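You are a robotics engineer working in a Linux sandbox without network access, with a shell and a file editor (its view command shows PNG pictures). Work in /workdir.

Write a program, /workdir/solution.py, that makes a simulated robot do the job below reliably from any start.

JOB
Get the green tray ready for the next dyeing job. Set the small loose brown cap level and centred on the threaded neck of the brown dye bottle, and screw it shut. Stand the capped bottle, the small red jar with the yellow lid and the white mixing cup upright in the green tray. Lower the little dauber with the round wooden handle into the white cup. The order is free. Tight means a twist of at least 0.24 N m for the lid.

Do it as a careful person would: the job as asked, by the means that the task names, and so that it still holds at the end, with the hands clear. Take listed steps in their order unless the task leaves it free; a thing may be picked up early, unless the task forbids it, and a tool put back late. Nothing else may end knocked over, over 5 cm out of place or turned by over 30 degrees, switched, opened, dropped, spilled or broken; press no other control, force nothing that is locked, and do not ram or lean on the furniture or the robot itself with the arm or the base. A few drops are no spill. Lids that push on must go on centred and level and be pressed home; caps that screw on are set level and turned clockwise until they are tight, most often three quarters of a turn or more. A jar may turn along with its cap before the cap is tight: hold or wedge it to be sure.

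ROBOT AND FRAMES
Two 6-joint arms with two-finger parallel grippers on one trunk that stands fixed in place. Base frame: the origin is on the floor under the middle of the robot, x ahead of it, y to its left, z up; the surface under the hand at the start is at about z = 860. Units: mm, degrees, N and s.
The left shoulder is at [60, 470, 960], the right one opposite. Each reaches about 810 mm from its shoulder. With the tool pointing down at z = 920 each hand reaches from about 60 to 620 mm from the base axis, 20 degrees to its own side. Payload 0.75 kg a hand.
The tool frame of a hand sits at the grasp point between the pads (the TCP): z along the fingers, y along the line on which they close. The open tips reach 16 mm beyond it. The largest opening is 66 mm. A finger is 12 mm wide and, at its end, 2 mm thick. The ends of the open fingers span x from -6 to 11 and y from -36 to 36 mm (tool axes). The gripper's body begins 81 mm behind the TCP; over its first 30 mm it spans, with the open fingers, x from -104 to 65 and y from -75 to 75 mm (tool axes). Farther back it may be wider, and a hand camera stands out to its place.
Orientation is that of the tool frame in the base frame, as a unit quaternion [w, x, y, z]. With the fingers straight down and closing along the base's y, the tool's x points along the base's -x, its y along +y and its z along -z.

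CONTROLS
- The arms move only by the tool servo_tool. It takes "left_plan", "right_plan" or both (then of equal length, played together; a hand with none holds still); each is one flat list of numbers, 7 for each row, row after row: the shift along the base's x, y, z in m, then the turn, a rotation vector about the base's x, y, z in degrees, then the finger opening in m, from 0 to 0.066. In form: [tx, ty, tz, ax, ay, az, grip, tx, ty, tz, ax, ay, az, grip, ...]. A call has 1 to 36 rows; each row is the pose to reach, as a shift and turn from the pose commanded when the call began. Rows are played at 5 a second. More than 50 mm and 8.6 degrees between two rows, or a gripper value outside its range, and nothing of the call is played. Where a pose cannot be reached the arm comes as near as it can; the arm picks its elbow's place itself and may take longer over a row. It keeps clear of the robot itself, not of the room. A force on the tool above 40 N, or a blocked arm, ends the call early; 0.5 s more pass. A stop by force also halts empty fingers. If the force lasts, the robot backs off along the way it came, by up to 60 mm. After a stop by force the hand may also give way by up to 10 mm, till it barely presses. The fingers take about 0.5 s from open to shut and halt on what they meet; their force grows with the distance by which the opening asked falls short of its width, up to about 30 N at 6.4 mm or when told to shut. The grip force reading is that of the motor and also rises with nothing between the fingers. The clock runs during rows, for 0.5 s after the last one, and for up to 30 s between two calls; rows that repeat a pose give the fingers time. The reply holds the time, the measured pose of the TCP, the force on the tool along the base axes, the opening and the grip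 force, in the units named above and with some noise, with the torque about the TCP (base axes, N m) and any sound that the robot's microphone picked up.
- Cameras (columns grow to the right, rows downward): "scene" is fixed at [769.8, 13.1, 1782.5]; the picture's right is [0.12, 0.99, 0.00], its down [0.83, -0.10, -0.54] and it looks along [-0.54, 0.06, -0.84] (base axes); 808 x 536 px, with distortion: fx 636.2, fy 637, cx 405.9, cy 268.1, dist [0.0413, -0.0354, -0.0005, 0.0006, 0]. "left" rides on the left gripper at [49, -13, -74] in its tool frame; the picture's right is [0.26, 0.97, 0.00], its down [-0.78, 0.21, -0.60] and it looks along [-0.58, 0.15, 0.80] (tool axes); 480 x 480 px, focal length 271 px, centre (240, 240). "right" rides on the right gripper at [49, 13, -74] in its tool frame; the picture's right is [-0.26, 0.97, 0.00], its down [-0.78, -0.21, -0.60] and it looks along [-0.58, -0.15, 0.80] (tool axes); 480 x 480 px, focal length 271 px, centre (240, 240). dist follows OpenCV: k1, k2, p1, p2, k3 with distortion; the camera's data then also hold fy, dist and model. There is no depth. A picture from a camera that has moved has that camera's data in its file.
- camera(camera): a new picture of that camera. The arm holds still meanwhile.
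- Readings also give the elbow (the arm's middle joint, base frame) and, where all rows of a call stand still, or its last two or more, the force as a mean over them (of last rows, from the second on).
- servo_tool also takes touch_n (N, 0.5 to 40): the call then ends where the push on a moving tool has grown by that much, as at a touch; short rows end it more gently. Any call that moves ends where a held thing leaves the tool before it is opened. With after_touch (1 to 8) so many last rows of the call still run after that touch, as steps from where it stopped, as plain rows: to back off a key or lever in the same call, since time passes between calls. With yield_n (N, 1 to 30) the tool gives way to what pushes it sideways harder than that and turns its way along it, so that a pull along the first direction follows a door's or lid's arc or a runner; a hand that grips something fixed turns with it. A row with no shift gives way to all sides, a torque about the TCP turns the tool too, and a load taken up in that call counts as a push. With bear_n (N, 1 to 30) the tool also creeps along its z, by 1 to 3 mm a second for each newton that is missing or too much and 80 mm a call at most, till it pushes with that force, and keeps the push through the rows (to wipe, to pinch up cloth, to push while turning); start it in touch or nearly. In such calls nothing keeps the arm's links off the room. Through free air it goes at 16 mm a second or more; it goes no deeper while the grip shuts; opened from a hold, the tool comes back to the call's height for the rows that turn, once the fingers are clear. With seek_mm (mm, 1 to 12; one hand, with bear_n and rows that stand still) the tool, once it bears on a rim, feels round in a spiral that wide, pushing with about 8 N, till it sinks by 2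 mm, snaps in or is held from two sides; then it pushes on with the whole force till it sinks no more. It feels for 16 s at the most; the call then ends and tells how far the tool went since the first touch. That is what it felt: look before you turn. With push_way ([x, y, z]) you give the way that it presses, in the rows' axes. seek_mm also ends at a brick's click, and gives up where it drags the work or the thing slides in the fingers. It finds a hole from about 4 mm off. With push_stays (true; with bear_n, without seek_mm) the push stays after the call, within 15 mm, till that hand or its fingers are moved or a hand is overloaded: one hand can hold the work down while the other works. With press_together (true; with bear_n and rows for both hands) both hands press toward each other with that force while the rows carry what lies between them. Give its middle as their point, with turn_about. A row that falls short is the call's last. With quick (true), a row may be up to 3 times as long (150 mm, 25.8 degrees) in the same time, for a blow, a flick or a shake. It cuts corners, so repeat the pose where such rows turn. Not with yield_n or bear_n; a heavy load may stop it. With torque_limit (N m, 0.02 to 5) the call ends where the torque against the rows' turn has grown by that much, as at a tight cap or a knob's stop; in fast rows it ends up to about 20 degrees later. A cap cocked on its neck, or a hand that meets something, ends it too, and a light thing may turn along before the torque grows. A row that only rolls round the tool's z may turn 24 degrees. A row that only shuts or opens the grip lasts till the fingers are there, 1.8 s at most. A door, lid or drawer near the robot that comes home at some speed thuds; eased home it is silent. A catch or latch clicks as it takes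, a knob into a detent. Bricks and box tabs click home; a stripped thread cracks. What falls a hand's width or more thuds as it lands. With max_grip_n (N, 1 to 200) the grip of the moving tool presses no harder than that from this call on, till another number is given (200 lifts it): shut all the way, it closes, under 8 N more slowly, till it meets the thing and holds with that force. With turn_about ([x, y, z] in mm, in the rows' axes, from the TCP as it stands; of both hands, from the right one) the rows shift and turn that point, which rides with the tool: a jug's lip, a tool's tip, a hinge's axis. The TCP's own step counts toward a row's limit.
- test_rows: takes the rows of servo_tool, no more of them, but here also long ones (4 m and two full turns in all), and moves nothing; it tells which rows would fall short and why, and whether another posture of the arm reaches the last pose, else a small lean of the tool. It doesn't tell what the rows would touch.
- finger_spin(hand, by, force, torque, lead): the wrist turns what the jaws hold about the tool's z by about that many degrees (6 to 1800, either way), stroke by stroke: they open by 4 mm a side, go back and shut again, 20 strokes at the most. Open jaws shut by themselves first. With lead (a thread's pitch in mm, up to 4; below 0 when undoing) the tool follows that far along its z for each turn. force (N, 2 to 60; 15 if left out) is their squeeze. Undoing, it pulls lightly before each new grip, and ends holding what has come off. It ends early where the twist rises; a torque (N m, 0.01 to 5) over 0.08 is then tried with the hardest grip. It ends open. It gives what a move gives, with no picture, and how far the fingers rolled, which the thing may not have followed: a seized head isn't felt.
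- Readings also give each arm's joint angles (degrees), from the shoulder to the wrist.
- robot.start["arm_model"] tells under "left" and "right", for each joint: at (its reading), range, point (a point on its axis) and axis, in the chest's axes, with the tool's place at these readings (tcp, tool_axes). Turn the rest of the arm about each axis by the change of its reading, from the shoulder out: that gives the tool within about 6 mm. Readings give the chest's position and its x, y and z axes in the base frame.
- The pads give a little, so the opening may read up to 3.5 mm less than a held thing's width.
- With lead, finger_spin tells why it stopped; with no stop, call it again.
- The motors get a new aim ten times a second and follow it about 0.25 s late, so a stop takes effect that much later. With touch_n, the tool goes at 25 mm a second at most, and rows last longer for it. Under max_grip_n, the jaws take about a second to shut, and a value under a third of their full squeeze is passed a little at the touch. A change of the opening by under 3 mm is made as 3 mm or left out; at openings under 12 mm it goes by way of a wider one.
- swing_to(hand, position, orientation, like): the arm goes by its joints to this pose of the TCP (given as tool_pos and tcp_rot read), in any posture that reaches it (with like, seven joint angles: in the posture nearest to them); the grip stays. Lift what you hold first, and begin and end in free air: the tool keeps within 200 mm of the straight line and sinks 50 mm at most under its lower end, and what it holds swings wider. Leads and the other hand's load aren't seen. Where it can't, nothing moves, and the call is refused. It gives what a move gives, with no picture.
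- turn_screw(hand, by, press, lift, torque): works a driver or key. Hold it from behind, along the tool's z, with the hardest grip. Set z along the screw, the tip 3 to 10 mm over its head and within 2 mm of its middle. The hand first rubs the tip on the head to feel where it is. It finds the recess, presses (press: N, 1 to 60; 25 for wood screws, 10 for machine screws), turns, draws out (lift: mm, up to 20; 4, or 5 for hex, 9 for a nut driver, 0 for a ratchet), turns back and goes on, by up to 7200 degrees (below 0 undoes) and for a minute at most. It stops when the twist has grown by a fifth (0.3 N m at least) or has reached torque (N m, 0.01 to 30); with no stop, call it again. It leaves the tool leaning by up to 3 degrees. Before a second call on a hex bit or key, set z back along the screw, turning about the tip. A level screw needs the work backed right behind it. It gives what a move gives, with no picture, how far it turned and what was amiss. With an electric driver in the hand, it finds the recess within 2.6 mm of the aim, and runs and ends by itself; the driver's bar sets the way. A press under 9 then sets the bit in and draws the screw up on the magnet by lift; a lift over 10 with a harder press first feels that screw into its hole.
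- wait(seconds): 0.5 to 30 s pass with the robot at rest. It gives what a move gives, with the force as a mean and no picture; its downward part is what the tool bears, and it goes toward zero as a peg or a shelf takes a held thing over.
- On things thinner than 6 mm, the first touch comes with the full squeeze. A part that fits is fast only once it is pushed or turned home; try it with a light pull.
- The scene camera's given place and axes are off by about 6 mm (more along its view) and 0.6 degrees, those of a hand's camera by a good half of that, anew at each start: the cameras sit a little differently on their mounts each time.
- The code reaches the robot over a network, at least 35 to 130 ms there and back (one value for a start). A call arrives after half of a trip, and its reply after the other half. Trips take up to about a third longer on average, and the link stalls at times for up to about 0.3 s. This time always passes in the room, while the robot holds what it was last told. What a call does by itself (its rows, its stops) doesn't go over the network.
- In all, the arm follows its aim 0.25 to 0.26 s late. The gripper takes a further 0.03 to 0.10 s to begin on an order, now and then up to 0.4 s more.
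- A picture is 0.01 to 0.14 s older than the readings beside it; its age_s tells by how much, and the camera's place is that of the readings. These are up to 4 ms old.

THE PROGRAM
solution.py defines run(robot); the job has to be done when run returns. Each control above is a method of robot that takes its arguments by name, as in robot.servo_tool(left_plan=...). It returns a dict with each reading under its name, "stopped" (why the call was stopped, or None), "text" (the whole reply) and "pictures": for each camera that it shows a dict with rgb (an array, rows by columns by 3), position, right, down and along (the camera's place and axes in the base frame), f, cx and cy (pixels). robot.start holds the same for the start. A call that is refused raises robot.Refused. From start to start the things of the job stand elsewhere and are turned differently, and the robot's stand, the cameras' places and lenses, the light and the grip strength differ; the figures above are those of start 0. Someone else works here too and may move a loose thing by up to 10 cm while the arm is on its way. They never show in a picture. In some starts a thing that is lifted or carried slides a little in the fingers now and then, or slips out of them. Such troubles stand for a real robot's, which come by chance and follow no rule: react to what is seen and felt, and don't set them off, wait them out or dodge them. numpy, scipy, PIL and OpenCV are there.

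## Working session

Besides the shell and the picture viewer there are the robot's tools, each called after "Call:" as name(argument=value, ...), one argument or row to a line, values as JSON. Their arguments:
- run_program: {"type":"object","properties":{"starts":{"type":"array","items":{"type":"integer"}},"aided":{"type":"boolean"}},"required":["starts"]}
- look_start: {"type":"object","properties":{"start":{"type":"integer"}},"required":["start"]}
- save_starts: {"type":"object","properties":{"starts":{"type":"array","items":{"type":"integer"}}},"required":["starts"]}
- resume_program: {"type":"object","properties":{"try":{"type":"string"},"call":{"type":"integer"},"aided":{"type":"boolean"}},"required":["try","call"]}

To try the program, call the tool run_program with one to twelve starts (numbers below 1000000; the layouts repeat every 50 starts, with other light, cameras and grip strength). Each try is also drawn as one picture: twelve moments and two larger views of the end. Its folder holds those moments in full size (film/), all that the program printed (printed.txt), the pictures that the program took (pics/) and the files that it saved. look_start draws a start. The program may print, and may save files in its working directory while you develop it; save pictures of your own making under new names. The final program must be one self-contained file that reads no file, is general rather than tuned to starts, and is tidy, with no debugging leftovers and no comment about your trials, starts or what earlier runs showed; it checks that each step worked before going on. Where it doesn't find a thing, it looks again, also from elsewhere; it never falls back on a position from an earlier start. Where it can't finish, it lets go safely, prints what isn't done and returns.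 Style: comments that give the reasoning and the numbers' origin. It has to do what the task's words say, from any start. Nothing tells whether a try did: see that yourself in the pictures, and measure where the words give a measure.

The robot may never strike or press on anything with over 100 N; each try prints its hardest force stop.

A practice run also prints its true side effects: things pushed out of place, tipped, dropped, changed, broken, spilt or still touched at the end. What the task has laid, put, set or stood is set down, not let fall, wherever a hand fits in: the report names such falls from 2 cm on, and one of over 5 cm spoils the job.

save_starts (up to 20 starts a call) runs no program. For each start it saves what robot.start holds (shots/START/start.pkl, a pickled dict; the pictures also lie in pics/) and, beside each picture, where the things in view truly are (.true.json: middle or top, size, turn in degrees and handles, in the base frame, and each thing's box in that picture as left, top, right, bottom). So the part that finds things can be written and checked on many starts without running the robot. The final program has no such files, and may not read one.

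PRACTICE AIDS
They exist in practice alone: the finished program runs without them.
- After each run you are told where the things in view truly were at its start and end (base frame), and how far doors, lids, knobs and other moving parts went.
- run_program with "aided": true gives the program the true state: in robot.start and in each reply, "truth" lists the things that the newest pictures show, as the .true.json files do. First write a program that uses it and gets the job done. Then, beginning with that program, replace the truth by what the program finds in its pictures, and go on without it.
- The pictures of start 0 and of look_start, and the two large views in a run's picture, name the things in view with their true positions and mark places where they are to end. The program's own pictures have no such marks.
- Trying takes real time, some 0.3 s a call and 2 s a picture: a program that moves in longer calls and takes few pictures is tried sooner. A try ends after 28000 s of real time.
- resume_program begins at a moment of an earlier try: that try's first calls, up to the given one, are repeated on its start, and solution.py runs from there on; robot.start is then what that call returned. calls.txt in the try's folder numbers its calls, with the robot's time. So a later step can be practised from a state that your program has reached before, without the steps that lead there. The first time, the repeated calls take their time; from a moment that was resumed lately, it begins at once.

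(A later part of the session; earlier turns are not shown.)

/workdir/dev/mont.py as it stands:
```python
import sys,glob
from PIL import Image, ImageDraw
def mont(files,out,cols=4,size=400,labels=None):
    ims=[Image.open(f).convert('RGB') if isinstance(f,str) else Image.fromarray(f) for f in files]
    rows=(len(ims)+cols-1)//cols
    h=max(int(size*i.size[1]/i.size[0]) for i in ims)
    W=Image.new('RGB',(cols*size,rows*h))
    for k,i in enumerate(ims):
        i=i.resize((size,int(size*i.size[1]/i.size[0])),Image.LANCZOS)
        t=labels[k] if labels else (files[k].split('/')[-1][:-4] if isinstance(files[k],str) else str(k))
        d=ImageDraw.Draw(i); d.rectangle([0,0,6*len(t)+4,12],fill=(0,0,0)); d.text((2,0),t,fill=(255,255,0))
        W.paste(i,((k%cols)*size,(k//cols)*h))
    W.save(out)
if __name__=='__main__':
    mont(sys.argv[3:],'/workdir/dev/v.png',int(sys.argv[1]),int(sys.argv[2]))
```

Call:
run_program(
  starts=[0,2,3,7],
  aided=true,
)

```text
start 0: the program ran to its end; ended at 114 s after 109 calls; force stops 0; side effects: none; picture: runs/003_start0/film.png
truly, at the start (base frame, mm): leather dye bottle middle [355.0, 27.0, 924.0], turned -163.0 degrees; finished work tray top [405.0, -159.0, 863.0], turned 90.0 degrees; shoe cream jar middle [382.0, 179.0, 890.0], turned -92.0 degrees; mixing cup middle [264.0, -266.0, 898.0], turned 52.0 degrees; polish dauber middle [293.0, -118.0, 895.0], turned -147.0 degrees; finished work tray middle [405.0, -159.0, 872.0], turned 90.0 degrees; polish tin middle [520.0, -314.0, 872.0], turned -25.0 degrees; polish tin middle [520.0, -229.0, 872.0], turned -61.0 degrees; lid middle [260.0, -59.0, 868.0], turned 90.0 degrees; dusty shoe middle [551.0, 620.0, 902.0], turned -86.0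 degrees; buckle drawer middle [385.0, 535.0, 740.0], slid to 0.0 (shut 0.0, open 336.0)
truly, at the end (base frame, mm): leather dye bottle middle [355.0, 27.0, 924.0], turned -163.0 degrees; finished work tray top [405.0, -159.0, 863.0], turned 90.0 degrees; shoe cream jar middle [382.0, 179.0, 890.0], turned -92.0 degrees; mixing cup middle [264.0, -266.0, 898.0], turned 52.0 degrees; polish dauber middle [293.0, -118.0, 895.0], turned -147.0 degrees; polish tin middle [520.0, -314.0, 872.0], turned -25.0 degrees; finished work tray middle [405.0, -159.0, 872.0], turned 90.0 degrees; polish tin middle [520.0, -229.0, 872.0], turned -61.0 degrees; brush drawer middle [385.0, -403.0, 740.0], slid to 0.0 (shut 0.0, open 336.0); dusty shoe middle [551.0, 620.0, 902.0], turned -86.0 degrees
truly, parts that move: buckle drawer slides from 0 (shut) to 336 (open) mm: 0 at the start, 0 to 0 on the way, 0 at the end; brush drawer slides from 0 (shut) to 336 (open) mm: 0 at the start, 0 to 0 on the way, 0 at the end; sealer timer dial turns from 0 (shut) to 180 (open) degrees: 0 at the start, 0 to 0 on the way, 0 at the end; polish drawer slides from 0 (shut) to 336 (open) mm: 0 at the start, 0 to 0 on the way, 0 at the end
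right 26 964
left 26 841

start 2: the program ran to its end; ended at 113 s after 109 calls; force stops 0; side effects: none; picture: runs/003_start2/film.png
truly, at the start (base frame, mm): leather dye bottle middle [349.0, 99.0, 924.0], turned -65.0 degrees; finished work tray top [405.0, -143.0, 863.0], turned 90.0 degrees; shoe cream jar middle [517.0, 77.0, 890.0], turned 58.0 degrees; mixing cup middle [270.0, -202.0, 898.0], turned 75.0 degrees; polish dauber middle [259.0, -113.0, 895.0], turned -55.0 degrees; lid middle [260.0, -43.0, 868.0], turned 90.0 degrees; finished work tray middle [405.0, -143.0, 872.0], turned 90.0 degrees; polish tin middle [520.0, -213.0, 872.0], turned -61.0 degrees; open polish tin middle [530.0, -13.0, 867.0], turned -90.0 degrees; polish tin middle [520.0, -298.0, 872.0], turned -25.0 degrees; polish drawer middle [385.0, 116.0, 740.0], slid to 0.0 (shut 0.0, open 336.0); brush drawer middle [385.0, -353.0, 740.0], slid to 0.0 (shut 0.0, open 336.0)
truly, at the end (base frame, mm): leather dye bottle middle [349.0, 99.0, 924.0], turned -65.0 degrees; finished work tray top [405.0, -143.0, 863.0], turned 90.0 degrees; shoe cream jar middle [517.0, 77.0, 890.0], turned 58.0 degrees; mixing cup middle [270.0, -202.0, 898.0], turned 75.0 degrees; polish dauber middle [259.0, -113.0, 895.0], turned -55.0 degrees; polish tin middle [520.0, -298.0, 872.0], turned -25.0 degrees; polish tin middle [520.0, -213.0, 872.0], turned -61.0 degrees; finished work tray middle [405.0, -143.0, 872.0], turned 90.0 degrees; brush drawer middle [385.0, -353.0, 740.0], slid to 0.0 (shut 0.0, open 336.0)
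truly, parts that move: polish drawer slides from 0 (shut) to 336 (open) mm: 0 at the start, 0 to 0 on the way, 0 at the end; brush drawer slides from 0 (shut) to 336 (open) mm: 0 at the start, 0 to 0 on the way, 0 at the end; buckle drawer slides from 0 (shut) to 336 (open) mm: 0 at the start, 0 to 0 on the way, 0 at the end; dye drawer slides from 0 (shut) to 336 (open) mm: 0 at the start, 0 to 0 on the way, 0 at the end; sealer timer dial turns from 0 (shut) to 180 (open) degrees: 0 at the start, 0 to 0 on the way, 0 at the end
right 26 1330
left 26 827

start 3: the program ran to its end; ended at 121 s after 109 calls; force stops 0; side effects: none; picture: runs/003_start3/film.png
truly, at the start (base frame, mm): leather dye bottle middle [438.0, 264.0, 924.0], turned -4.0 degrees; finished work tray top [455.0, -64.0, 863.0], turned 90.0 degrees; shoe cream jar middle [559.0, 311.0, 890.0], turned 92.0 degrees; mixing cup middle [286.0, -217.0, 898.0], turned -12.0 degrees; polish dauber middle [288.0, -23.0, 895.0], turned 105.0 degrees; lid middle [310.0, 36.0, 868.0], turned 90.0 degrees; finished work tray middle [455.0, -64.0, 872.0], turned 90.0 degrees; polish tin middle [570.0, -134.0, 872.0], turned -61.0 degrees; open polish tin middle [580.0, 66.0, 867.0], turned -90.0 degrees; polish tin middle [570.0, -219.0, 872.0], turned -25.0 degrees; polish drawer middle [435.0, 216.0, 740.0], slid to 0.0 (shut 0.0, open 336.0); brush drawer middle [435.0, -253.0, 740.0], slid to 0.0 (shut 0.0, open 336.0)
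truly, at the end (base frame, mm): leather dye bottle middle [438.0, 264.0, 924.0], turned -4.0 degrees; finished work tray top [455.0, -64.0, 863.0], turned 90.0 degrees; shoe cream jar middle [559.0, 311.0, 890.0], turned 92.0 degrees; mixing cup middle [286.0, -217.0, 898.0], turned -12.0 degrees; polish dauber middle [288.0, -23.0, 895.0], turned 105.0 degrees; polish tin middle [570.0, -219.0, 872.0], turned -25.0 degrees; brush drawer middle [435.0, -253.0, 740.0], slid to 0.0 (shut 0.0, open 336.0)
truly, parts that move: polish drawer slides from 0 (shut) to 336 (open) mm: 0 at the start, 0 to 0 on the way, 0 at the end; brush drawer slides from 0 (shut) to 336 (open) mm: 0 at the start, 0 to 0 on the way, 0 at the end
right 26 1600
left 26 890

start 7: the program ran to its end; ended at 118 s after 109 calls; force stops 0; side effects: none; picture: runs/003_start7/film.png
truly, at the start (base frame, mm): leather dye bottle middle [310.0, 148.0, 924.0], turned 47.0 degrees; finished work tray top [455.0, -48.0, 863.0], turned 90.0 degrees; shoe cream jar middle [370.0, 237.0, 890.0], turned 139.0 degrees; mixing cup middle [429.0, -241.0, 898.0], turned -67.0 degrees; polish dauber middle [300.0, -25.0, 895.0], turned -98.0 degrees; lid middle [310.0, 52.0, 868.0], turned 90.0 degrees; finished work tray middle [455.0, -48.0, 872.0], turned 90.0 degrees; open polish tin middle [580.0, 82.0, 867.0], turned -90.0 degrees; polish tin middle [570.0, -118.0, 872.0], turned -61.0 degrees; polish tin middle [570.0, -203.0, 872.0], turned -25.0 degrees; brush drawer middle [435.0, -253.0, 740.0], slid to 0.0 (shut 0.0, open 336.0); polish drawer middle [435.0, 216.0, 740.0], slid to 0.0 (shut 0.0, open 336.0)
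truly, at the end (base frame, mm): leather dye bottle middle [310.0, 148.0, 924.0], turned 47.0 degrees; finished work tray top [455.0, -48.0, 863.0], turned 90.0 degrees; shoe cream jar middle [370.0, 237.0, 890.0], turned 139.0 degrees; mixing cup middle [429.0, -241.0, 898.0], turned -67.0 degrees; polish dauber middle [300.0, -25.0, 895.0], turned -98.0 degrees; polish tin middle [570.0, -203.0, 872.0], turned -25.0 degrees
truly, parts that move: brush drawer slides from 0 (shut) to 336 (open) mm: 0 at the start, 0 to 0 on the way, 0 at the end; polish drawer slides from 0 (shut) to 336 (open) mm: 0 at the start, 0 to 0 on the way, 0 at the end; heel tip drawer slides from 0 (shut) to 336 (open) mm: 0 at the start, 0 to 0 on the way, 0 at the end
right 26 979
left 26 972
```

View /workdir/dev/v.png

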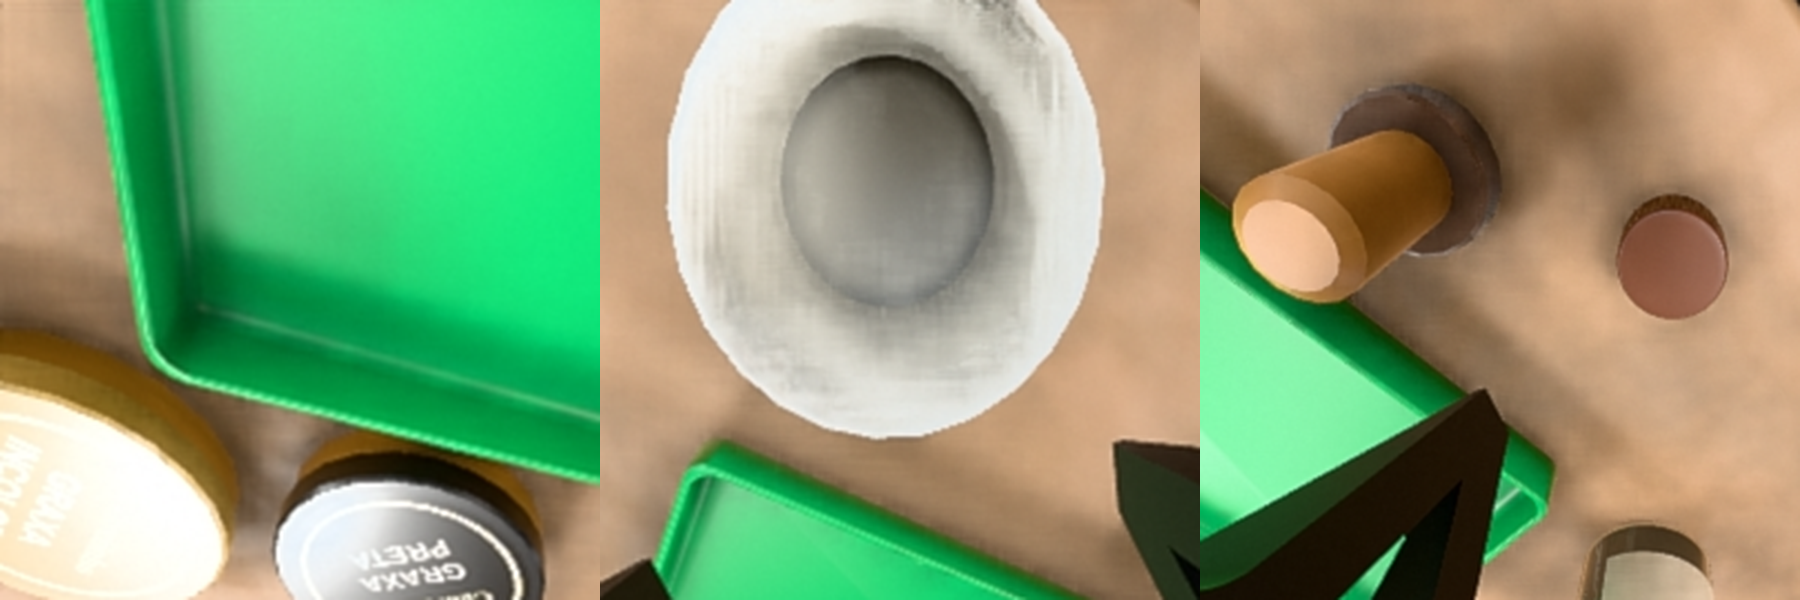

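```bash
cd /workdir; cat > dev/vis.py <<'E'
import numpy as np, cv2, pickle
from scipy.spatial.transform import Rotation as Rot
from scipy.optimize import least_squares
def Rq(q): return Rot.from_quat([q[1],q[2],q[3],q[0]]).as_matrix()
def rv(w): return Rot.from_rotvec(w,degrees=True).as_matrix()
def vr(R): return Rot.from_matrix(R).as_rotvec(degrees=True)
class Cam:
    def __init__(s,p):
        s.p=np.array(p['position'],float); R=np.array([p['right'],p['down'],p['along']],float).T
        u,_,v=np.linalg.svd(R); s.R=u@v
        s.f=np.array([p['f'],p.get('fy',p['f'])]); s.c=np.array([p['cx'],p['cy']]); s.dist=p.get('dist'); s.rgb=p['rgb']
    def moved(s,x):
        import copy
        c=copy.copy(s); c.p=s.p+x[:3]; c.R=rv(x[3:6])@s.R; return c
    def proj(s,P):
        q=(np.asarray(P,float)-s.p)@s.R; xy=q[...,:2]/np.maximum(q[...,2:],1e-3)
        if s.dist is not None:
            k1,k2,p1,p2,k3=s.dist; x,y=xy[...,0],xy[...,1]; r2=np.minimum(x*x+y*y,1.2); g=1+r2*(k1+r2*(k2+r2*k3))
            xy=np.stack([x*g+2*p1*x*y+p2*(r2+2*x*x),y*g+p1*(r2+2*y*y)+2*p2*x*y],-1)
        return xy*s.f+s.c-0.5
def ring(r,z,n=48):
    a=np.arange(n)*2*np.pi/n; return np.stack([r*np.cos(a),r*np.sin(a),np.full(n,z)],1)
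def rrect(a,b,r,z):
    out=[]
    for k,(sx,sy) in enumerate([(1,1),(-1,1),(-1,-1),(1,-1)]):
        t=np.radians(k*90+np.linspace(0,90,6)); out.append(np.stack([sx*(a-r)+r*np.cos(t),sy*(b-r)+r*np.sin(t),np.full(6,z)],1))
    return np.vstack(out)
def outline(cam,P,step=4):
    """sample points on hull: returns (i,j,t), normals"""
    uv=cam.proj(P); h=cv2.convexHull(uv.astype(np.float32),returnPoints=False)[:,0]
    j=np.roll(h,-1); d=uv[j]-uv[h]; L=np.linalg.norm(d,axis=1); cum=np.r_[0,np.cumsum(L)]
    s=np.arange(0,min(cum[-1],6000),step); k=np.searchsorted(cum,s,'right')-1; t=(s-cum[k])/L[k]
    n=np.stack([d[k,1],-d[k,0]],1)/L[k,None]
    if np.mean(np.sum(n*(uv[h[k]]-uv.mean(0)),1))<0: n=-n
    return (h[k],j[k],t),n
def interp(P,idx): i,j,t=idx; return P[i]*(1-t[:,None])+P[j]*t[:,None]
def sample(img,uv):
    sh=uv.shape[:-1]; m=uv.reshape(-1,1,2).astype(np.float32) if uv.ndim!=3 else uv.astype(np.float32)
    o=cv2.remap(img,m,None,cv2.INTER_LINEAR,borderMode=cv2.BORDER_REPLICATE); return o.reshape(sh+img.shape[2:])
def green(rgb):
    f=rgb.astype(np.float32); return (f[...,1]-f[...,0])/(f[...,1]+f[...,0]+20)
def dark(rgb): return cv2.dilate((rgb.max(2)<45).astype(np.uint8),np.ones((5,5)))
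TRAY=np.array([65,130,65,130,8.])
def traypts(c,s=TRAY): return np.vstack([rrect(s[0],s[1],s[4],25),rrect(s[2],s[3],s[4],0)])+[c[0],c[1],860]
def tray_edges(cam,P,rng):
    idx,n=outline(cam,P); X=interp(P,idx); uv=cam.proj(X)
    o=np.arange(-rng-3,rng+3.01,0.5); pts=uv[:,None]+o[None,:,None]*n[:,None]
    f=cam.rgb.astype(np.float32); g=sample(f[...,1]-f[...,0],pts); rr=sample(f[...,0],pts)
    d=g[:,:-2]-g[:,2:]; 
    ok=(g[:,:-12]>25)&(g[:,12:]<-10)&(rr[:,12:]>70)
    d=d[:,5:-5]; dd=np.where(ok,d,0); k=np.clip(dd.argmax(1),1,d.shape[1]-2); I=np.arange(len(k))
    a,b,c=d[I,k-1],d[I,k],d[I,k+1]; sub=np.clip(0.5*(a-c)/np.minimum(a-2*b+c,-1e-6),-1,1)
    off=o[6:-6][k]+0.5*sub; tgt=uv+n*off[:,None]
    good=(dd.max(1)>8)&(tgt>3).all(1)&(tgt<np.array(cam.rgb.shape[1::-1])-4).all(1)
    return tuple(x[good] for x in idx),n[good],tgt[good]
def fit_tray(cam,c,s=TRAY):
    P=traypts(c,s); x=np.zeros(6)
    for rng in (40,25,12,5,3):
        idx,n,t=tray_edges(cam.moved(x),P,rng); X=interp(P,idx)
        if len(X)<20: return None
        sc=max(0.4,rng/12)
        r=least_squares(lambda y:np.r_[np.sum((cam.moved(y).proj(X)-t)*n,1)/sc,y[:3]/(8 if rng>10 else 30),y[3:]/10],x,loss='cauchy'); x=r.x
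    res=r.fun[:-6]*sc; C=np.linalg.inv(r.jac.T@r.jac)
    return x,np.median(np.abs(res)),len(res),np.sqrt(np.diag(C)),(idx,n,t)
E
cat > dev/t1.py <<'E'
from vis import *
import sys
np.set_printoptions(precision=1,suppress=True,linewidth=200)
out={}
for s in (0,2,3,7):
    L=pickle.load(open(f'../runs/003_start{s}/log.pkl','rb'))
    tr=L[0][2]['truth']; c=[t for t in tr if t['name']=='finished work tray' and 'centre' in t][0]['centre']
    out[s]=[]
    for h,r,p in L[1:-1]:
        cam=Cam(p['pictures'][h]); o=fit_tray(cam,c)
        out[s].append((h,r,cam,o,c))
        if o is None: print(h,None); continue
        x,m,n,sd,_=o
        R=Rq(r[h+'_tcp_rot']); tp=np.array(r[h+'_tool_pos']); dt=cam.p+x[:3]+rv(x[3:])@(tp-cam.p)-tp
        if s==2 and len(out[s])%2: print(h[0],np.array(r[h+'_joint angles']),'dTCP',dt,'rot',x[3:],'tool',R.T@x[3:],'%.2f'%m,n,sd[3:].max().round(1))
pickle.dump(out,open('cal.pkl','wb'))
E
cd dev; time python3 t1.py
```

```text
r [ 61.1   4.9   0.   65.    0.2 109.7   0.2] dTCP [-22.5  -9.7  -5.3] rot [ 0.9 -2.4 -1.8] tool [ 1.7 -1.9  1.8] 0.17 120 0.3
r [ 44.5  12.4   0.   55.1   0.3 111.7  -0.2] dTCP [-24.2  -3.2   2.3] rot [ 0.4 -2.8 -2.2] tool [ 1.7 -2.3  2.2] 0.17 138 0.7
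r [ 26.9  -8.2   0.   89.9  -0.2  98.1 -57.9] dTCP [-0.4 -9.8  7.2] rot [ 1.3  1.4 -2.5] tool [-1.5 -1.1  2.5] 0.14 117 0.4
r [ 41.8  13.2   0.   53.8  -0.2 112.6  -0.4] dTCP [-3.5  0.9  8.9] rot [-0.3  1.2 -2.4] tool [-0.6  1.   2.4] 0.22 138 0.7
r [ 29.6   9.3   0.   63.7   1.6 106.3 -65.4] dTCP [  1.  -11.9   3.8] rot [ 1.7  1.3 -2.3] tool [-1.1 -1.9  2.3] 0.21 136 0.4
r [ 31.7   0.5   0.   77.6  -0.2 100.7 -64.2] dTCP [  2.6 -10.9   5.1] rot [ 1.5  1.7 -2.4] tool [-1.5 -1.7  2.4] 0.13 133 0.3
r [ 62.7   4.1   0.   71.1  -0.2 106.5   0. ] dTCP [-19.1  -9.5  -4.5] rot [ 0.9 -2.  -1.9] tool [ 1.4 -1.7  1.9] 0.14 121 0.3
r [ 54.   -2.5   0.   73.5   0.  109.9   0. ] dTCP [-25.1  -4.1  -3.4] rot [ 0.3 -2.7 -2.2] tool [ 2.  -1.8  2.2] 0.18 114 0.4
r [ 25.2  19.4   0.   50.9   0.  111.9 -65.2] dTCP [ -1.9 -12.3   3.7] rot [ 1.8  0.6 -2.4] tool [-0.6 -1.9  2.3] 0.16 115 0.4
r [ 38.7  -7.    0.   95.5  -1.1  90.9 -34.4] dTCP [-8.4 -5.2 10.1] rot [ 0.2  0.3 -2.7] tool [-0.3 -0.1  2.7] 0.21 134 0.3
r [ 30.8 -30.8   0.  105.   -0.7  80.6  -5.7] dTCP [-11.8  -4.1  15.6] rot [ 0.6  1.5 -2.2] tool [-0.3  1.   2.5] 0.25 116 0.3
r [ 43.7 -36.8   0.  111.    0.1  78.6  -0.7] dTCP [-18.2  -5.1   8.5] rot [ 0.6  0.7 -2.3] tool [0.3 0.1 2.4] 0.26 105 0.3
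r [ 18.3  -2.4   0.   72.8   0.5 108.2 -68.1] dTCP [  0.9 -12.3   2.5] rot [ 1.9  1.2 -2.3] tool [-1.3 -1.8  2.3] 0.09 102 0.4
l [61.7  6.1  0.  67.5 -0.2 78.3  0.3] dTCP [-10.8   6.6  11.4] rot [ 1.1 -0.1 -2.3] tool [0.5 1.  2.3] 0.15 110 0.3
l [ 62.5 -17.2   0.   88.3  -1.1  78.2   0.6] dTCP [-15.7  10.   14.2] rot [ 1.1 -0.1 -2.2] tool [0.6 0.9 2.2] 0.11 80 0.3
l [65.2  6.3  0.  76.8 -0.1 61.6 58.3] dTCP [-9.6  5.4  8.7] rot [ 1.5 -0.5 -1.5] tool [-1.   0.5  1.9] 0.18 124 0.3
l [ 58.2 -17.4   0.  106.8   3.6  60.7 -18.9] dTCP [-12.7  13.7   9.3] rot [ 0.4 -0.2 -1.8] tool [0.7 0.1 1.7] 0.18 83 0.3
l [ 58.7 -36.7   0.  116.2  -0.4  61.4   0.3] dTCP [-16.   16.5  12.2] rot [ 0.9 -0.2 -1.8] tool [0.6 0.7 1.9] 0.14 58 0.5
l [ 61.9  -1.9   0.  101.5   0.2  45.9  -0.4] dTCP [-8.4 11.8  7.8] rot [ 1.  -0.1 -1.2] tool [0.3 0.8 1.3] 0.14 106 0.2
l [69.1  0.2  0.  85.9 -2.4 61.9  1.7] dTCP [-11.2   8.4   8.1] rot [ 1.2 -0.2 -1.7] tool [0.4 1.  1.8] 0.15 112 0.2
l [73.1 -9.5  0.  87.9 -4.1 55.9 30.3] dTCP [-13.8   5.9   8.2] rot [ 1.7 -0.9 -1.2] tool [-0.7  1.1  1.9] 0.15 106 0.3
l [ 34.  -29.2   0.  103.1  -0.1 105.2 -43.2] dTCP [-13.9  18.7  19. ] rot [-1.1  0.8 -3. ] tool [ 1.  -0.9  3. ] 0.19 55 0.4
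l [66.2 -7.3  0.  91.6 -1.6 53.3 27.2] dTCP [-11.7   7.5   8.5] rot [ 1.4 -0.7 -1.2] tool [-0.5  0.9  1.8] 0.13 112 0.3
l [ 58.3 -34.5   0.  116.   -1.4  71.4 -15.9] dTCP [-16.7  15.8   6.6] rot [ 0.4 -0.5 -2.2] tool [ 0.5 -0.1  2.3] 0.14 59 0.6
l [ 60.5  19.8   0.   42.9   0.   96.6 -13.1] dTCP [-8.4  5.4 11.6] rot [ 0.7  0.3 -2.8] tool [1.  0.6 2.7] 0.13 113 0.4
l [ 66.6   7.5   0.   63.5  -0.7 108.9  -0.3] dTCP [-14.6   5.3  15.1] rot [ 0.7  0.9 -2.5] tool [0.5 0.9 2.6] 0.14 87 0.4
real	0m5.938s
user	0m5.194s
sys	0m0.590s
```

```bash
cd /workdir/dev; cat > kin.py <<'E'
from vis import *
J=[0,1,3,4,5,6]
class Arm:
    def __init__(s,m,chest=(0,0,960)):
        s.at=np.array(m['at'])[J]; s.pt=np.array(m['point'])[J]+chest; s.ax=np.array(m['axis'])[J]; s.ax/=np.linalg.norm(s.ax,axis=1)[:,None]
        s.tcp=np.array(m['tcp'])+chest; u,_,v=np.linalg.svd(np.array(m['tool_axes']).T); s.R=u@v
    def fk(s,q):
        R=np.eye(3); t=np.zeros(3); pts=[];axs=[]
        for i in range(6):
            p=R@s.pt[i]+t; a=R@s.ax[i]; pts.append(p);axs.append(a)
            Q=rv(a*(q[i]-s.at[i])); R=Q@R; t=Q@(t-p)+p
        return R@s.tcp+t,R@s.R,np.array(pts),np.array(axs)
E
cat > t2.py <<'E'
from kin import *
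import sys
np.set_printoptions(precision=2,suppress=True,linewidth=200,sign=' ',floatmode='fixed')
D=pickle.load(open('cal.pkl','rb'))
s=int(sys.argv[1]); hh=sys.argv[2]
L0=pickle.load(open(f'../shots/{s}/start.pkl','rb'))
A=Arm(L0['arm_model'][hh]); qp=None
for h,r,cam,o,c in D[s]:
    if h!=hh: continue
    q=np.array(r[h+'_joint angles'])[J]; p,R,pts,ax=A.fk(q)
    x=o[0]
    Jm=np.vstack([np.cross(ax,cam.p-pts).T*np.pi/180,ax.T])
    dq=np.linalg.solve(Jm,x)
    com=p-R[:,2]*100
    tau=np.cross(com-pts,[0,0,-1]); tau=(tau*ax).sum(1)
    print(q.round().astype(int),'dq',dq,'mv',np.sign(q-qp).astype(int) if qp is not None else '','tau',tau[1:5].round().astype(int),'%.1f'%np.abs(p-r[h+'_tool_pos']).max(),'%.1f'%o[3][3:].max())
    qp=q
E
python3 t2.py 2 right; echo; python3 t2.py 7 left
```

```text
[  61    5   65    0  110    0] dq [ 3.28 -6.09  9.03 -1.85 -4.88  4.43] mv  tau [ 367  282    0    1] 0.4 0.3
[ 56 -16  90   0  90   0] dq [ 4.03 -4.47  5.37 -2.33 -2.43  5.60] mv [-1 -1  1 -1 -1  1] tau [ 292  316    0   28] 0.2 0.3
[  44   12   55    0  112    0] dq [ 2.93 -6.60  9.10 -1.83 -4.78  4.43] mv [-1  1 -1  1  1 -1] tau [ 401  279    0    1] 0.5 0.7
[ 34   6  69   0 107 -66] dq [-2.41 -0.07 -0.94  1.97  1.53  0.45] mv [-1 -1  1  1 -1 -1] tau [379 287  -1  -3] 0.1 0.4
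[ 27  -8  90   0  98 -58] dq [-2.67 -0.28 -1.10  1.75  2.03  0.02] mv [-1 -1  1 -1 -1  1] tau [ 313  297    0    0] 0.4 0.4
[ 61  10  47  -2 122   0] dq [  4.46 -11.16  18.20  -2.66  -9.72   4.81] mv [ 1  1 -1 -1  1  1] tau [ 368  254    2    0] 0.4 0.4
[  42   13   54    0  113    0] dq [ 0.14  1.38 -3.87  0.61  3.53  2.77] mv [-1  1  1  1 -1 -1] tau [ 403  277    0    1] 0.3 0.7
[  52   11   58    0  113    0] dq [ 3.29 -7.09 10.20 -1.93 -5.58  4.76] mv [ 1 -1  1  1  0  1] tau [393 277   0  -3] 0.2 0.4
[ 30   9  64   2 106 -65] dq [-2.63 -0.72  0.26  2.25  0.72  0.32] mv [-1 -1  1  1 -1 -1] tau [395 288  -3   1] 0.4 0.4
[ 37   0  67   0 114 -66] dq [-1.77 -0.62 -0.75  1.36  1.53  1.04] mv [ 1 -1  1 -1  1 -1] tau [332 274   0  -1] 0.2 0.5
[ 32   0  78   0 101 -64] dq [-2.91 -0.05 -0.94  2.26  1.63 -0.08] mv [-1  1  1 -1 -1  1] tau [ 358  296    0    2] 0.5 0.3
[ 56   4  67   0 110 -22] dq [ 4.02 -6.92 10.26 -2.51 -5.86  5.16] mv [ 1  1 -1  1  1  1] tau [363 283   0  -1] 0.3 0.5
[  63    4   71    0  106    0] dq [ 2.69 -5.06  7.34 -1.34 -3.96  4.23] mv [ 1  1  1 -1 -1  1] tau [368 287   0  -3] 0.3 0.3
[  50   15   53    0  111    0] dq [ 3.13 -7.55 11.16 -2.10 -6.11  4.49] mv [-1  1 -1  1  1  1] tau [ 415  281    0    3] 0.2 0.3
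[ 54  -2  74   0 110   0] dq [ 4.29 -5.11  6.63 -2.01 -3.37  5.85] mv [ 1 -1  1  1 -1 -1] tau [329 282   0  -2] 0.4 0.4
[ 27  21  65   1 106 -42] dq [-1.83 -0.04 -0.85  1.70  1.58  0.77] mv [-1  1 -1  1 -1 -1] tau [442 279  -2 -20] 0.2 0.3
[ 25  19  51   0 112 -65] dq [-2.23 -1.77  1.99  2.03 -0.44  0.85] mv [-1 -1 -1 -1  1 -1] tau [434 279   0  -4] 0.2 0.4
[ 32 -19 102   0  87 -63] dq [-1.19 -0.98 -1.44  0.85  3.00  1.54] mv [ 1 -1  1  0 -1  1] tau [ 274  314    0   16] 0.3 0.4
[ 39  -7  96  -1  91 -34] dq [ 0.03 -1.72 -0.09  0.30  1.92  2.71] mv [ 1  1 -1 -1  1  1] tau [ 324  301    2    1] 0.3 0.3
[ 32  -3  79   0 110 -51] dq [-2.21 -0.14 -1.77  1.36  2.56  0.50] mv [-1  1 -1  1  1 -1] tau [323 281   0  -9] 0.3 0.5
[ 31 -31 105  -1  81  -6] dq [ 0.56 -0.74 -2.92 -0.04  4.69  3.00] mv [-1 -1  1 -1 -1  1] tau [ 229  331    1   43] 0.2 0.3
[ 45 -40 112  -1  78   0] dq [ 3.84 -1.62 -1.81 -1.99  4.17  6.33] mv [ 1 -1  1 -1 -1  1] tau [ 189  335    1   49] 0.3 0.3
[ 44 -37 111   0  79  -1] dq [ 3.56 -2.53 -0.34 -1.92  2.98  5.98] mv [-1  1 -1  1  1 -1] tau [ 202  334    0   46] 0.1 0.3
[ 30 -35 100   0  88   1] dq [ 0.48 -1.87 -1.38  0.20  3.39  2.76] mv [-1  1 -1 -1  1  1] tau [ 195  317    0   44] 0.2 0.3
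[ 18  -2  73   0 108 -68] dq [-3.38 -0.07 -0.41  2.37  1.03 -0.33] mv [-1  1 -1  1  1 -1] tau [332 285  -1   2] 0.2 0.4
[ 43  12  60  -1 109   0] dq [ -2.90   6.32 -11.78   3.28   9.02   0.51] mv [ 1  1 -1 -1  1  1] tau [402 284   1  -2] 0.3 0.9

[ 66 -20 111  -1  54  58] dq [ 4.37 -0.98 -0.75 -5.04  2.30  6.28] mv  tau [ 311  356    2   56] 0.5 0.2
[ 52 -23 103   0  62   0] dq [ 3.12 -0.86 -1.77 -4.09  2.69  3.87] mv [-1 -1 -1  1  1 -1] tau [ 296  356    0   61] 0.4 0.3
[  58    7   60    0  111    0] dq [ 3.13  0.56 -3.03 -2.60  2.74  2.98] mv [ 1  1 -1  0  1 -1] tau [ 378  280    0    3] 0.2 0.4
[  56   10   59    0  104    0] dq [ 2.64 -0.24 -1.57 -2.82  1.75  2.35] mv [-1  1 -1 -1 -1  1] tau [ 403  293    0   14] 0.3 0.4
[63 -3 80  0 78  0] dq [ 2.98 -0.10 -1.45 -3.42  1.59  3.08] mv [ 1 -1  1  1 -1 -1] tau [ 378  335    0   43] 0.6 0.3
[ 58 -30 111   0  79   0] dq [ 3.13 -2.45 -0.68 -2.57  3.00  3.30] mv [-1 -1  1 -1  1 -1] tau [ 232  330    0   34] 0.1 0.5
[ 28 -19  90   1 109 -47] dq [-0.26 -2.37 -1.43 -1.94  3.00 -0.66] mv [-1  1 -1  1  1 -1] tau [241 284  -1   0] 0.4 0.5
[ 48  14  48   0  98   0] dq [ 1.11 -0.39 -1.15 -2.00  1.13  0.60] mv [ 1  1 -1 -1 -1  1] tau [ 428  299    0   33] 0.1 0.4
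[ 22 -27 113   1  94 -59] dq [-2.49 -3.05 -0.26 -1.37  2.69 -2.55] mv [-1 -1  1  1 -1 -1] tau [218 299  -1   0] 0.3 0.3
[ 59 -12 100   0  92   0] dq [ 2.71 -1.99  0.53 -1.77  1.26  3.04] mv [ 1  1 -1 -1 -1  1] tau [293 299   1  -1] 0.5 0.4
[ 54 -39 114  -1  77   1] dq [ 4.84 -2.51 -1.30 -4.05  3.68  4.92] mv [-1 -1  1 -1 -1  1] tau [ 192  336    1   48] 0.1 0.3
[ 65 -31 124   0  43   1] dq [ 3.70 -1.77 -0.29 -5.41  1.93  6.02] mv [ 1  1  1  1 -1 -1] tau [ 264  369    0   69] 0.3 0.4
[ 32  16  51   0 114 -64] dq [-0.96 -1.10  2.18 -0.04 -2.12 -0.96] mv [-1  1 -1  1  1 -1] tau [415 275   0  -1] 0.1 0.4
[ 60   4  75   0  81   0] dq [ 2.57 -0.48 -0.45 -3.11  0.80  2.64] mv [ 1 -1  1 -1 -1  1] tau [ 409  328    0   33] 0.5 0.3
[ 56 -18 105   0  68   0] dq [ 2.93 -1.58 -0.43 -3.24  1.94  3.68] mv [-1 -1  1 -1 -1  1] tau [ 305  343    0   43] 0.3 0.4
[ 50   2  90   2  66 -57] dq [ 0.70 -0.28 -1.48 -1.31  1.72  0.50] mv [-1  1 -1  1 -1 -1] tau [406 338  -3  38] 0.5 0.4
[ 60  17  54  -1  96 -19] dq [ 2.82 -1.56  2.37 -3.48 -1.73  2.15] mv [ 1  1 -1 -1  1  1] tau [ 452  306    1   21] 0.7 0.3
[ 37 -38 109   0  80 -52] dq [ 0.56 -2.00 -2.80 -1.76  4.37  0.34] mv [-1 -1  1  1 -1 -1] tau [196 332  -1  49] 0.3 0.4
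[60 -5 91 -1 94  0] dq [ 2.69 -1.45  0.48 -2.00  0.79  3.02] mv [ 1  1 -1 -1  1  1] tau [ 332  299    2    0] 0.3 0.4
[ 54 -24 107   0  55   0] dq [ 2.28 -1.16 -0.87 -3.46  1.86  3.01] mv [-1 -1  1  1 -1 -1] tau [ 296  364    0   67] 0.2 0.3
[ 51 -13 102   2  62 -26] dq [ 1.71 -1.23 -0.74 -2.58  1.72  2.29] mv [-1  1 -1  1  1 -1] tau [340 348  -3  48] 0.5 0.3
[53  8 77 -1 74 16] dq [ 1.21 -0.97  0.22 -2.11  0.55  1.26] mv [ 1  1 -1 -1  1  1] tau [ 435  335    1   36] 0.5 0.3
[ 33   7  77   1  99 -61] dq [-0.30 -1.39  1.86 -0.77 -1.68 -0.40] mv [-1 -1 -1  1  1 -1] tau [390 294  -2  -5] 0.3 0.4
[ 32 -49 111  -5  80   4] dq [-4.70 -0.82 -4.02  1.95  4.65 -4.79] mv [-1 -1  1 -1 -1  1] tau [ 141  326    7   60] 0.2 0.4
[ 50  15  62   0  76   0] dq [ 1.17 -0.51 -0.45 -2.28  0.59  1.03] mv [ 1  1 -1  1 -1 -1] tau [ 473  337    0   44] 0.1 0.3
[ 55  -1 102   0  37   0] dq [ 1.07 -0.94  0.38 -2.87  0.12  2.26] mv [ 1 -1  1  1 -1 -1] tau [ 417  363    0   68] 0.1 0.2
```

```bash
cd /workdir/dev; cat > t3.py <<'E'
from kin import *
from mont import mont
import sys
D=pickle.load(open('cal.pkl','rb'))
ims=[]
for k in (0,2,3,5,6,25):
    h,r,cam,o,c=D[2][k]
    im=cv2.resize(cam.rgb,None,fx=2,fy=2,interpolation=cv2.INTER_CUBIC)
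    cm=cam.moved(o[0]); P=traypts(c)
    for u in cm.proj(interp(P,outline(cm,P)[0])): cv2.circle(im,tuple(np.round(u*2+.5).astype(int)),1,(255,0,0),-1)
    for u in o[4][2]: cv2.circle(im,tuple(np.round(u*2+.5).astype(int)),1,(0,0,255),-1)
    for cc,rr,z in (((520,-213),37,884),((520,-298),37,884),((530,-13),36,874),((270,-202),36,935),((260,-43),15,876),((517,77),25,920)):
        for u in cm.proj(ring(rr,z)+[cc[0],cc[1],0]): cv2.circle(im,tuple(np.round(u*2+.5).astype(int)),1,(255,0,255),-1)
    ims.append(im[:700])
mont(ims[:4],'v.png',2,800)
E
python3 t3.py
```

```text
(no output)
```

View /workdir/dev/v.png

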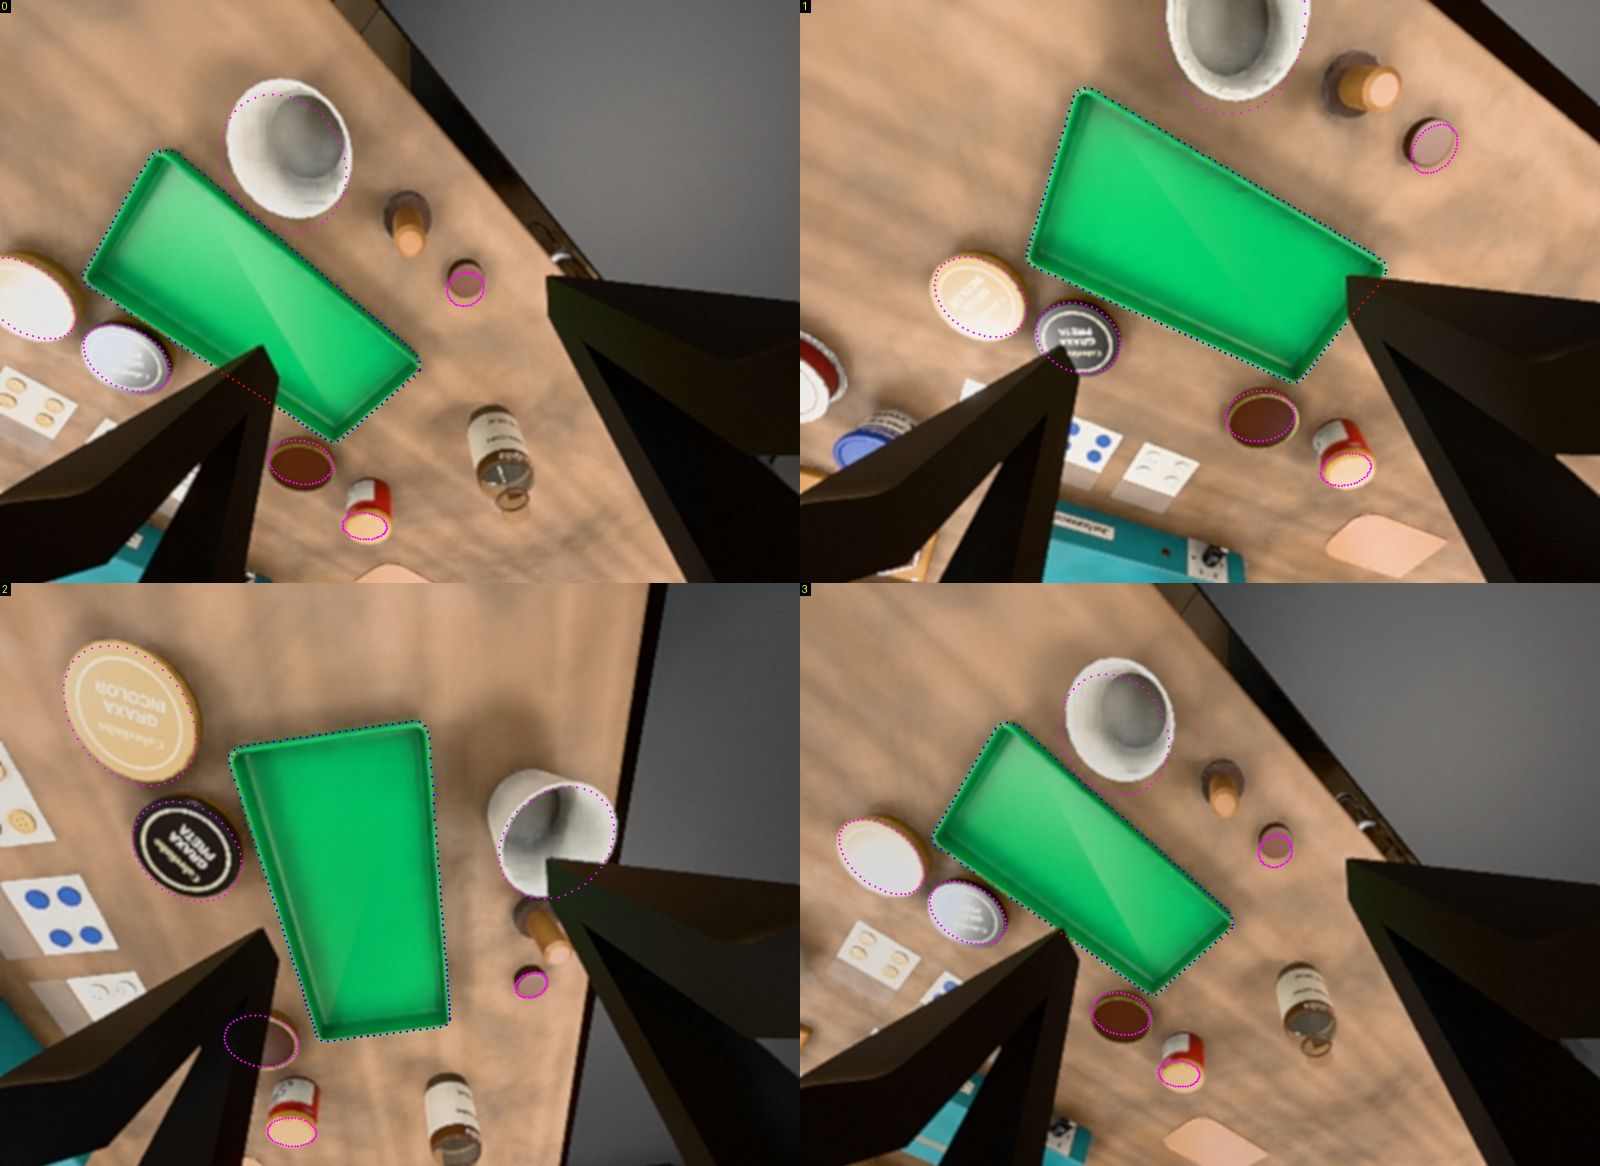

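```bash
cd /workdir/dev; cat > ba.py <<'E'
from kin import *
import scipy.sparse as sp, scipy.sparse.linalg as spl
sift=cv2.SIFT_create(contrastThreshold=0.02,enable_precise_upscale=True)
def feats(cam,fm):
    g=cv2.cvtColor(cam.rgb,cv2.COLOR_RGB2GRAY)
    k,d=sift.detectAndCompute(g,fm)
    d=np.sqrt(d/d.sum(1,keepdims=True))
    return np.array([x.pt for x in k]),d.astype(np.float32)
def rays(cam,uv):
    v=np.c_[(uv+.5-cam.c)/cam.f,np.ones(len(uv))]@cam.R.T; return v/np.linalg.norm(v,axis=1)[:,None]
def tracks(cams,hands):
    fm={h:(1-cv2.dilate((np.percentile([c.rgb.max(2) for c,k in zip(cams,hands) if k==h],80,axis=0)<70).astype(np.uint8),np.ones((11,11))))*255 for h in set(hands)}
    F=[feats(c,fm[h]) for c,h in zip(cams,hands)]
    off=np.r_[0,np.cumsum([len(f[0]) for f in F])]; par=np.arange(off[-1])
    def find(a):
        while par[a]!=a: par[a]=par[par[a]]; a=par[a]
        return a
    n=len(cams)
    for i in range(n):
        for j in range(i):
            S=F[i][1]@F[j][1].T; b=S.argmax(1); s1=S.max(1); S2=np.partition(S,-2,axis=1)[:,-2]
            ok=((1-s1)<0.5*(1-S2))&(S.argmax(0)[b]==np.arange(len(b)))
            a=np.nonzero(ok)[0]; b=b[a]
            if len(a)<12: continue
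            E,m=cv2.findEssentialMat(F[i][0][a],F[j][0][b],271.2,(239.5,239.5),cv2.RANSAC,0.999,0.8)
            if m is None or m.sum()<12: continue
            for x,y in zip(a[m[:,0]>0],b[m[:,0]>0]): par[find(off[i]+x)]=find(off[j]+y)
    T={}
    for i in range(n):
        for k in range(len(F[i][0])): T.setdefault(find(off[i]+k),[]).append((i,F[i][0][k]))
    out=[]
    for t in T.values():
        ids=[a for a,_ in t]
        if len(t)>=3 and len(set(ids))==len(ids): out.append(t)
    return out
def tri(cams,t):
    A=np.zeros((3,3));b=np.zeros(3)
    for i,u in t:
        v=rays(cams[i],u[None])[0]; M=np.eye(3)-np.outer(v,v); A+=M;b+=M@cams[i].p
    return np.linalg.solve(A+1e-9*np.eye(3),b),np.linalg.eigvalsh(A)[0]
def jac(cam,X):
    q=(X-cam.p)@cam.R; z=q[:,2]; D=np.zeros((len(X),2,3)); D[:,0,0]=cam.f[0]/z; D[:,1,1]=cam.f[1]/z; D[:,0,2]=-cam.f[0]*q[:,0]/z**2; D[:,1,2]=-cam.f[1]*q[:,1]/z**2
    DX=D@cam.R.T; d=X-cam.p
    Dw=np.cross(DX,d[:,None,:])*np.pi/180
    return DX,np.concatenate([-DX,Dw],2)
def bundle(cams,hands,c,shape,fixshape=False,init=None):
    T=tracks(cams,hands); n=len(cams); cur=list(init)
    keep=[]
    for t in T:
        X,e=tri(cur,t)
        if e>0.002 and all((X-cur[i].p)@cur[i].R[:,2]>80 for i,_ in t) and max(np.linalg.norm(cur[i].proj(X)-u) for i,u in t)<25: keep.append((t,X))
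    X=np.array([k[1] for k in keep]); ci=np.array([i for t,_ in keep for i,_ in t]); pi=np.array([k for k,(t,_) in enumerate(keep) for _ in t]); U=np.array([u for t,_ in keep for _,u in t])
    m=len(X); shape=shape.copy()
    for it in range(16):
        sc=max(0.4,6*0.7**it)
        rows=[];res=[];fr=[];er=[]
        for i in range(n):
            k=np.nonzero(ci==i)[0]; r=cur[i].proj(X[pi[k]])-U[k]; DX,DC=jac(cur[i],X[pi[k]]); e=np.linalg.norm(r,axis=1); fr+=list(e); w=1/np.sqrt(1+(e/sc)**2)/sc
            if len(k):
                cols=np.c_[np.tile(6*i+np.arange(6),(len(k),1)),6*n+5+3*pi[k][:,None]+np.arange(3)]
                V=np.concatenate([DC,DX],2)*w[:,None,None]
                rows.append(sp.csr_matrix((V.ravel(),np.repeat(cols,2,0).ravel(),np.arange(0,18*len(k)+1,9)),(2*len(k),6*n+5+3*m))); res.append((r*w[:,None]).ravel())
            P=traypts(c,shape); idx,nn,t=tray_edges(cur[i],P,max(3,int(3*sc)))
            if len(t):
                Y=interp(P,idx); u=cur[i].proj(Y); r=((u-t)*nn).sum(1); er+=list(np.abs(r)); w=0.5/np.sqrt(1+(r/sc)**2)/sc
                DC=(jac(cur[i],Y)[1]*nn[:,:,None]).sum(1); DS=np.stack([((cur[i].proj(interp(traypts(c,shape+0.1*np.eye(5)[a]),idx))-u)*nn).sum(1)*10 for a in range(5)],1)
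                V=np.c_[DC,DS]*w[:,None]; cols=np.tile(np.r_[6*i+np.arange(6),6*n+np.arange(5)],len(r))
                rows.append(sp.csr_matrix((V.ravel(),cols,np.arange(0,11*len(r)+1,11)),(len(r),6*n+5+3*m))); res.append(r*w)
        A=sp.vstack(rows); r=np.concatenate(res); lam=np.r_[np.tile([.003]*3+[.03]*3,n),[1e6]*5 if fixshape else [.1,1e6,.1,.1,.1],np.full(3*m,1e-5)]
        d=-spl.spsolve((A.T@A+sp.diags(lam)).tocsc(),A.T@r)
        cur=[cur[i].moved(d[6*i:6*i+6]) for i in range(n)]; shape+=d[6*n:6*n+5]; X+=d[6*n+5:].reshape(-1,3)
    print('pts',m,'obs',len(U),'med',np.median(fr),np.median(er),'shape',shape.round(2),'minobs',np.sort(np.bincount(ci,minlength=n))[:5])
    return cur,X,shape
if __name__=='__main__':
    D=pickle.load(open('cal.pkl','rb')); out={}
    for s in D:
        d=[x for x in D[s] if x[3] is not None]
        cur,X,shape=bundle([x[2] for x in d],[x[0] for x in d],d[0][4],TRAY,init=[x[2].moved(x[3][0]) for x in d])
        out[s]=[(x[0],x[1],x[2],cc) for x,cc in zip(d,cur)]
    pickle.dump(out,open('ba.pkl','wb'))
E
time python3 ba.py
```

```text
pts 1656 obs 9803 med 0.2818918405073599 0.20353981852532327 shape [ 65.16 130.    62.15 128.07   5.85] minobs [ 97 112 122 123 125]
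pts 1726 obs 9817 med 0.27623696491259087 0.18189062178134813 shape [ 65.09 130.    61.42 127.11   6.9 ] minobs [60 89 98 98 99]
pts 1565 obs 9175 med 0.2920829547370177 0.1834508627653156 shape [ 65.35 130.    61.48 127.14   5.83] minobs [80 84 91 94 96]
pts 2126 obs 13302 med 0.2884472353759966 0.2624173387885006 shape [ 65.45 130.    61.64 127.47   5.19] minobs [ 50  56 102 127 127]
real	1m33.490s
user	2m6.361s
sys	0m3.576s
```

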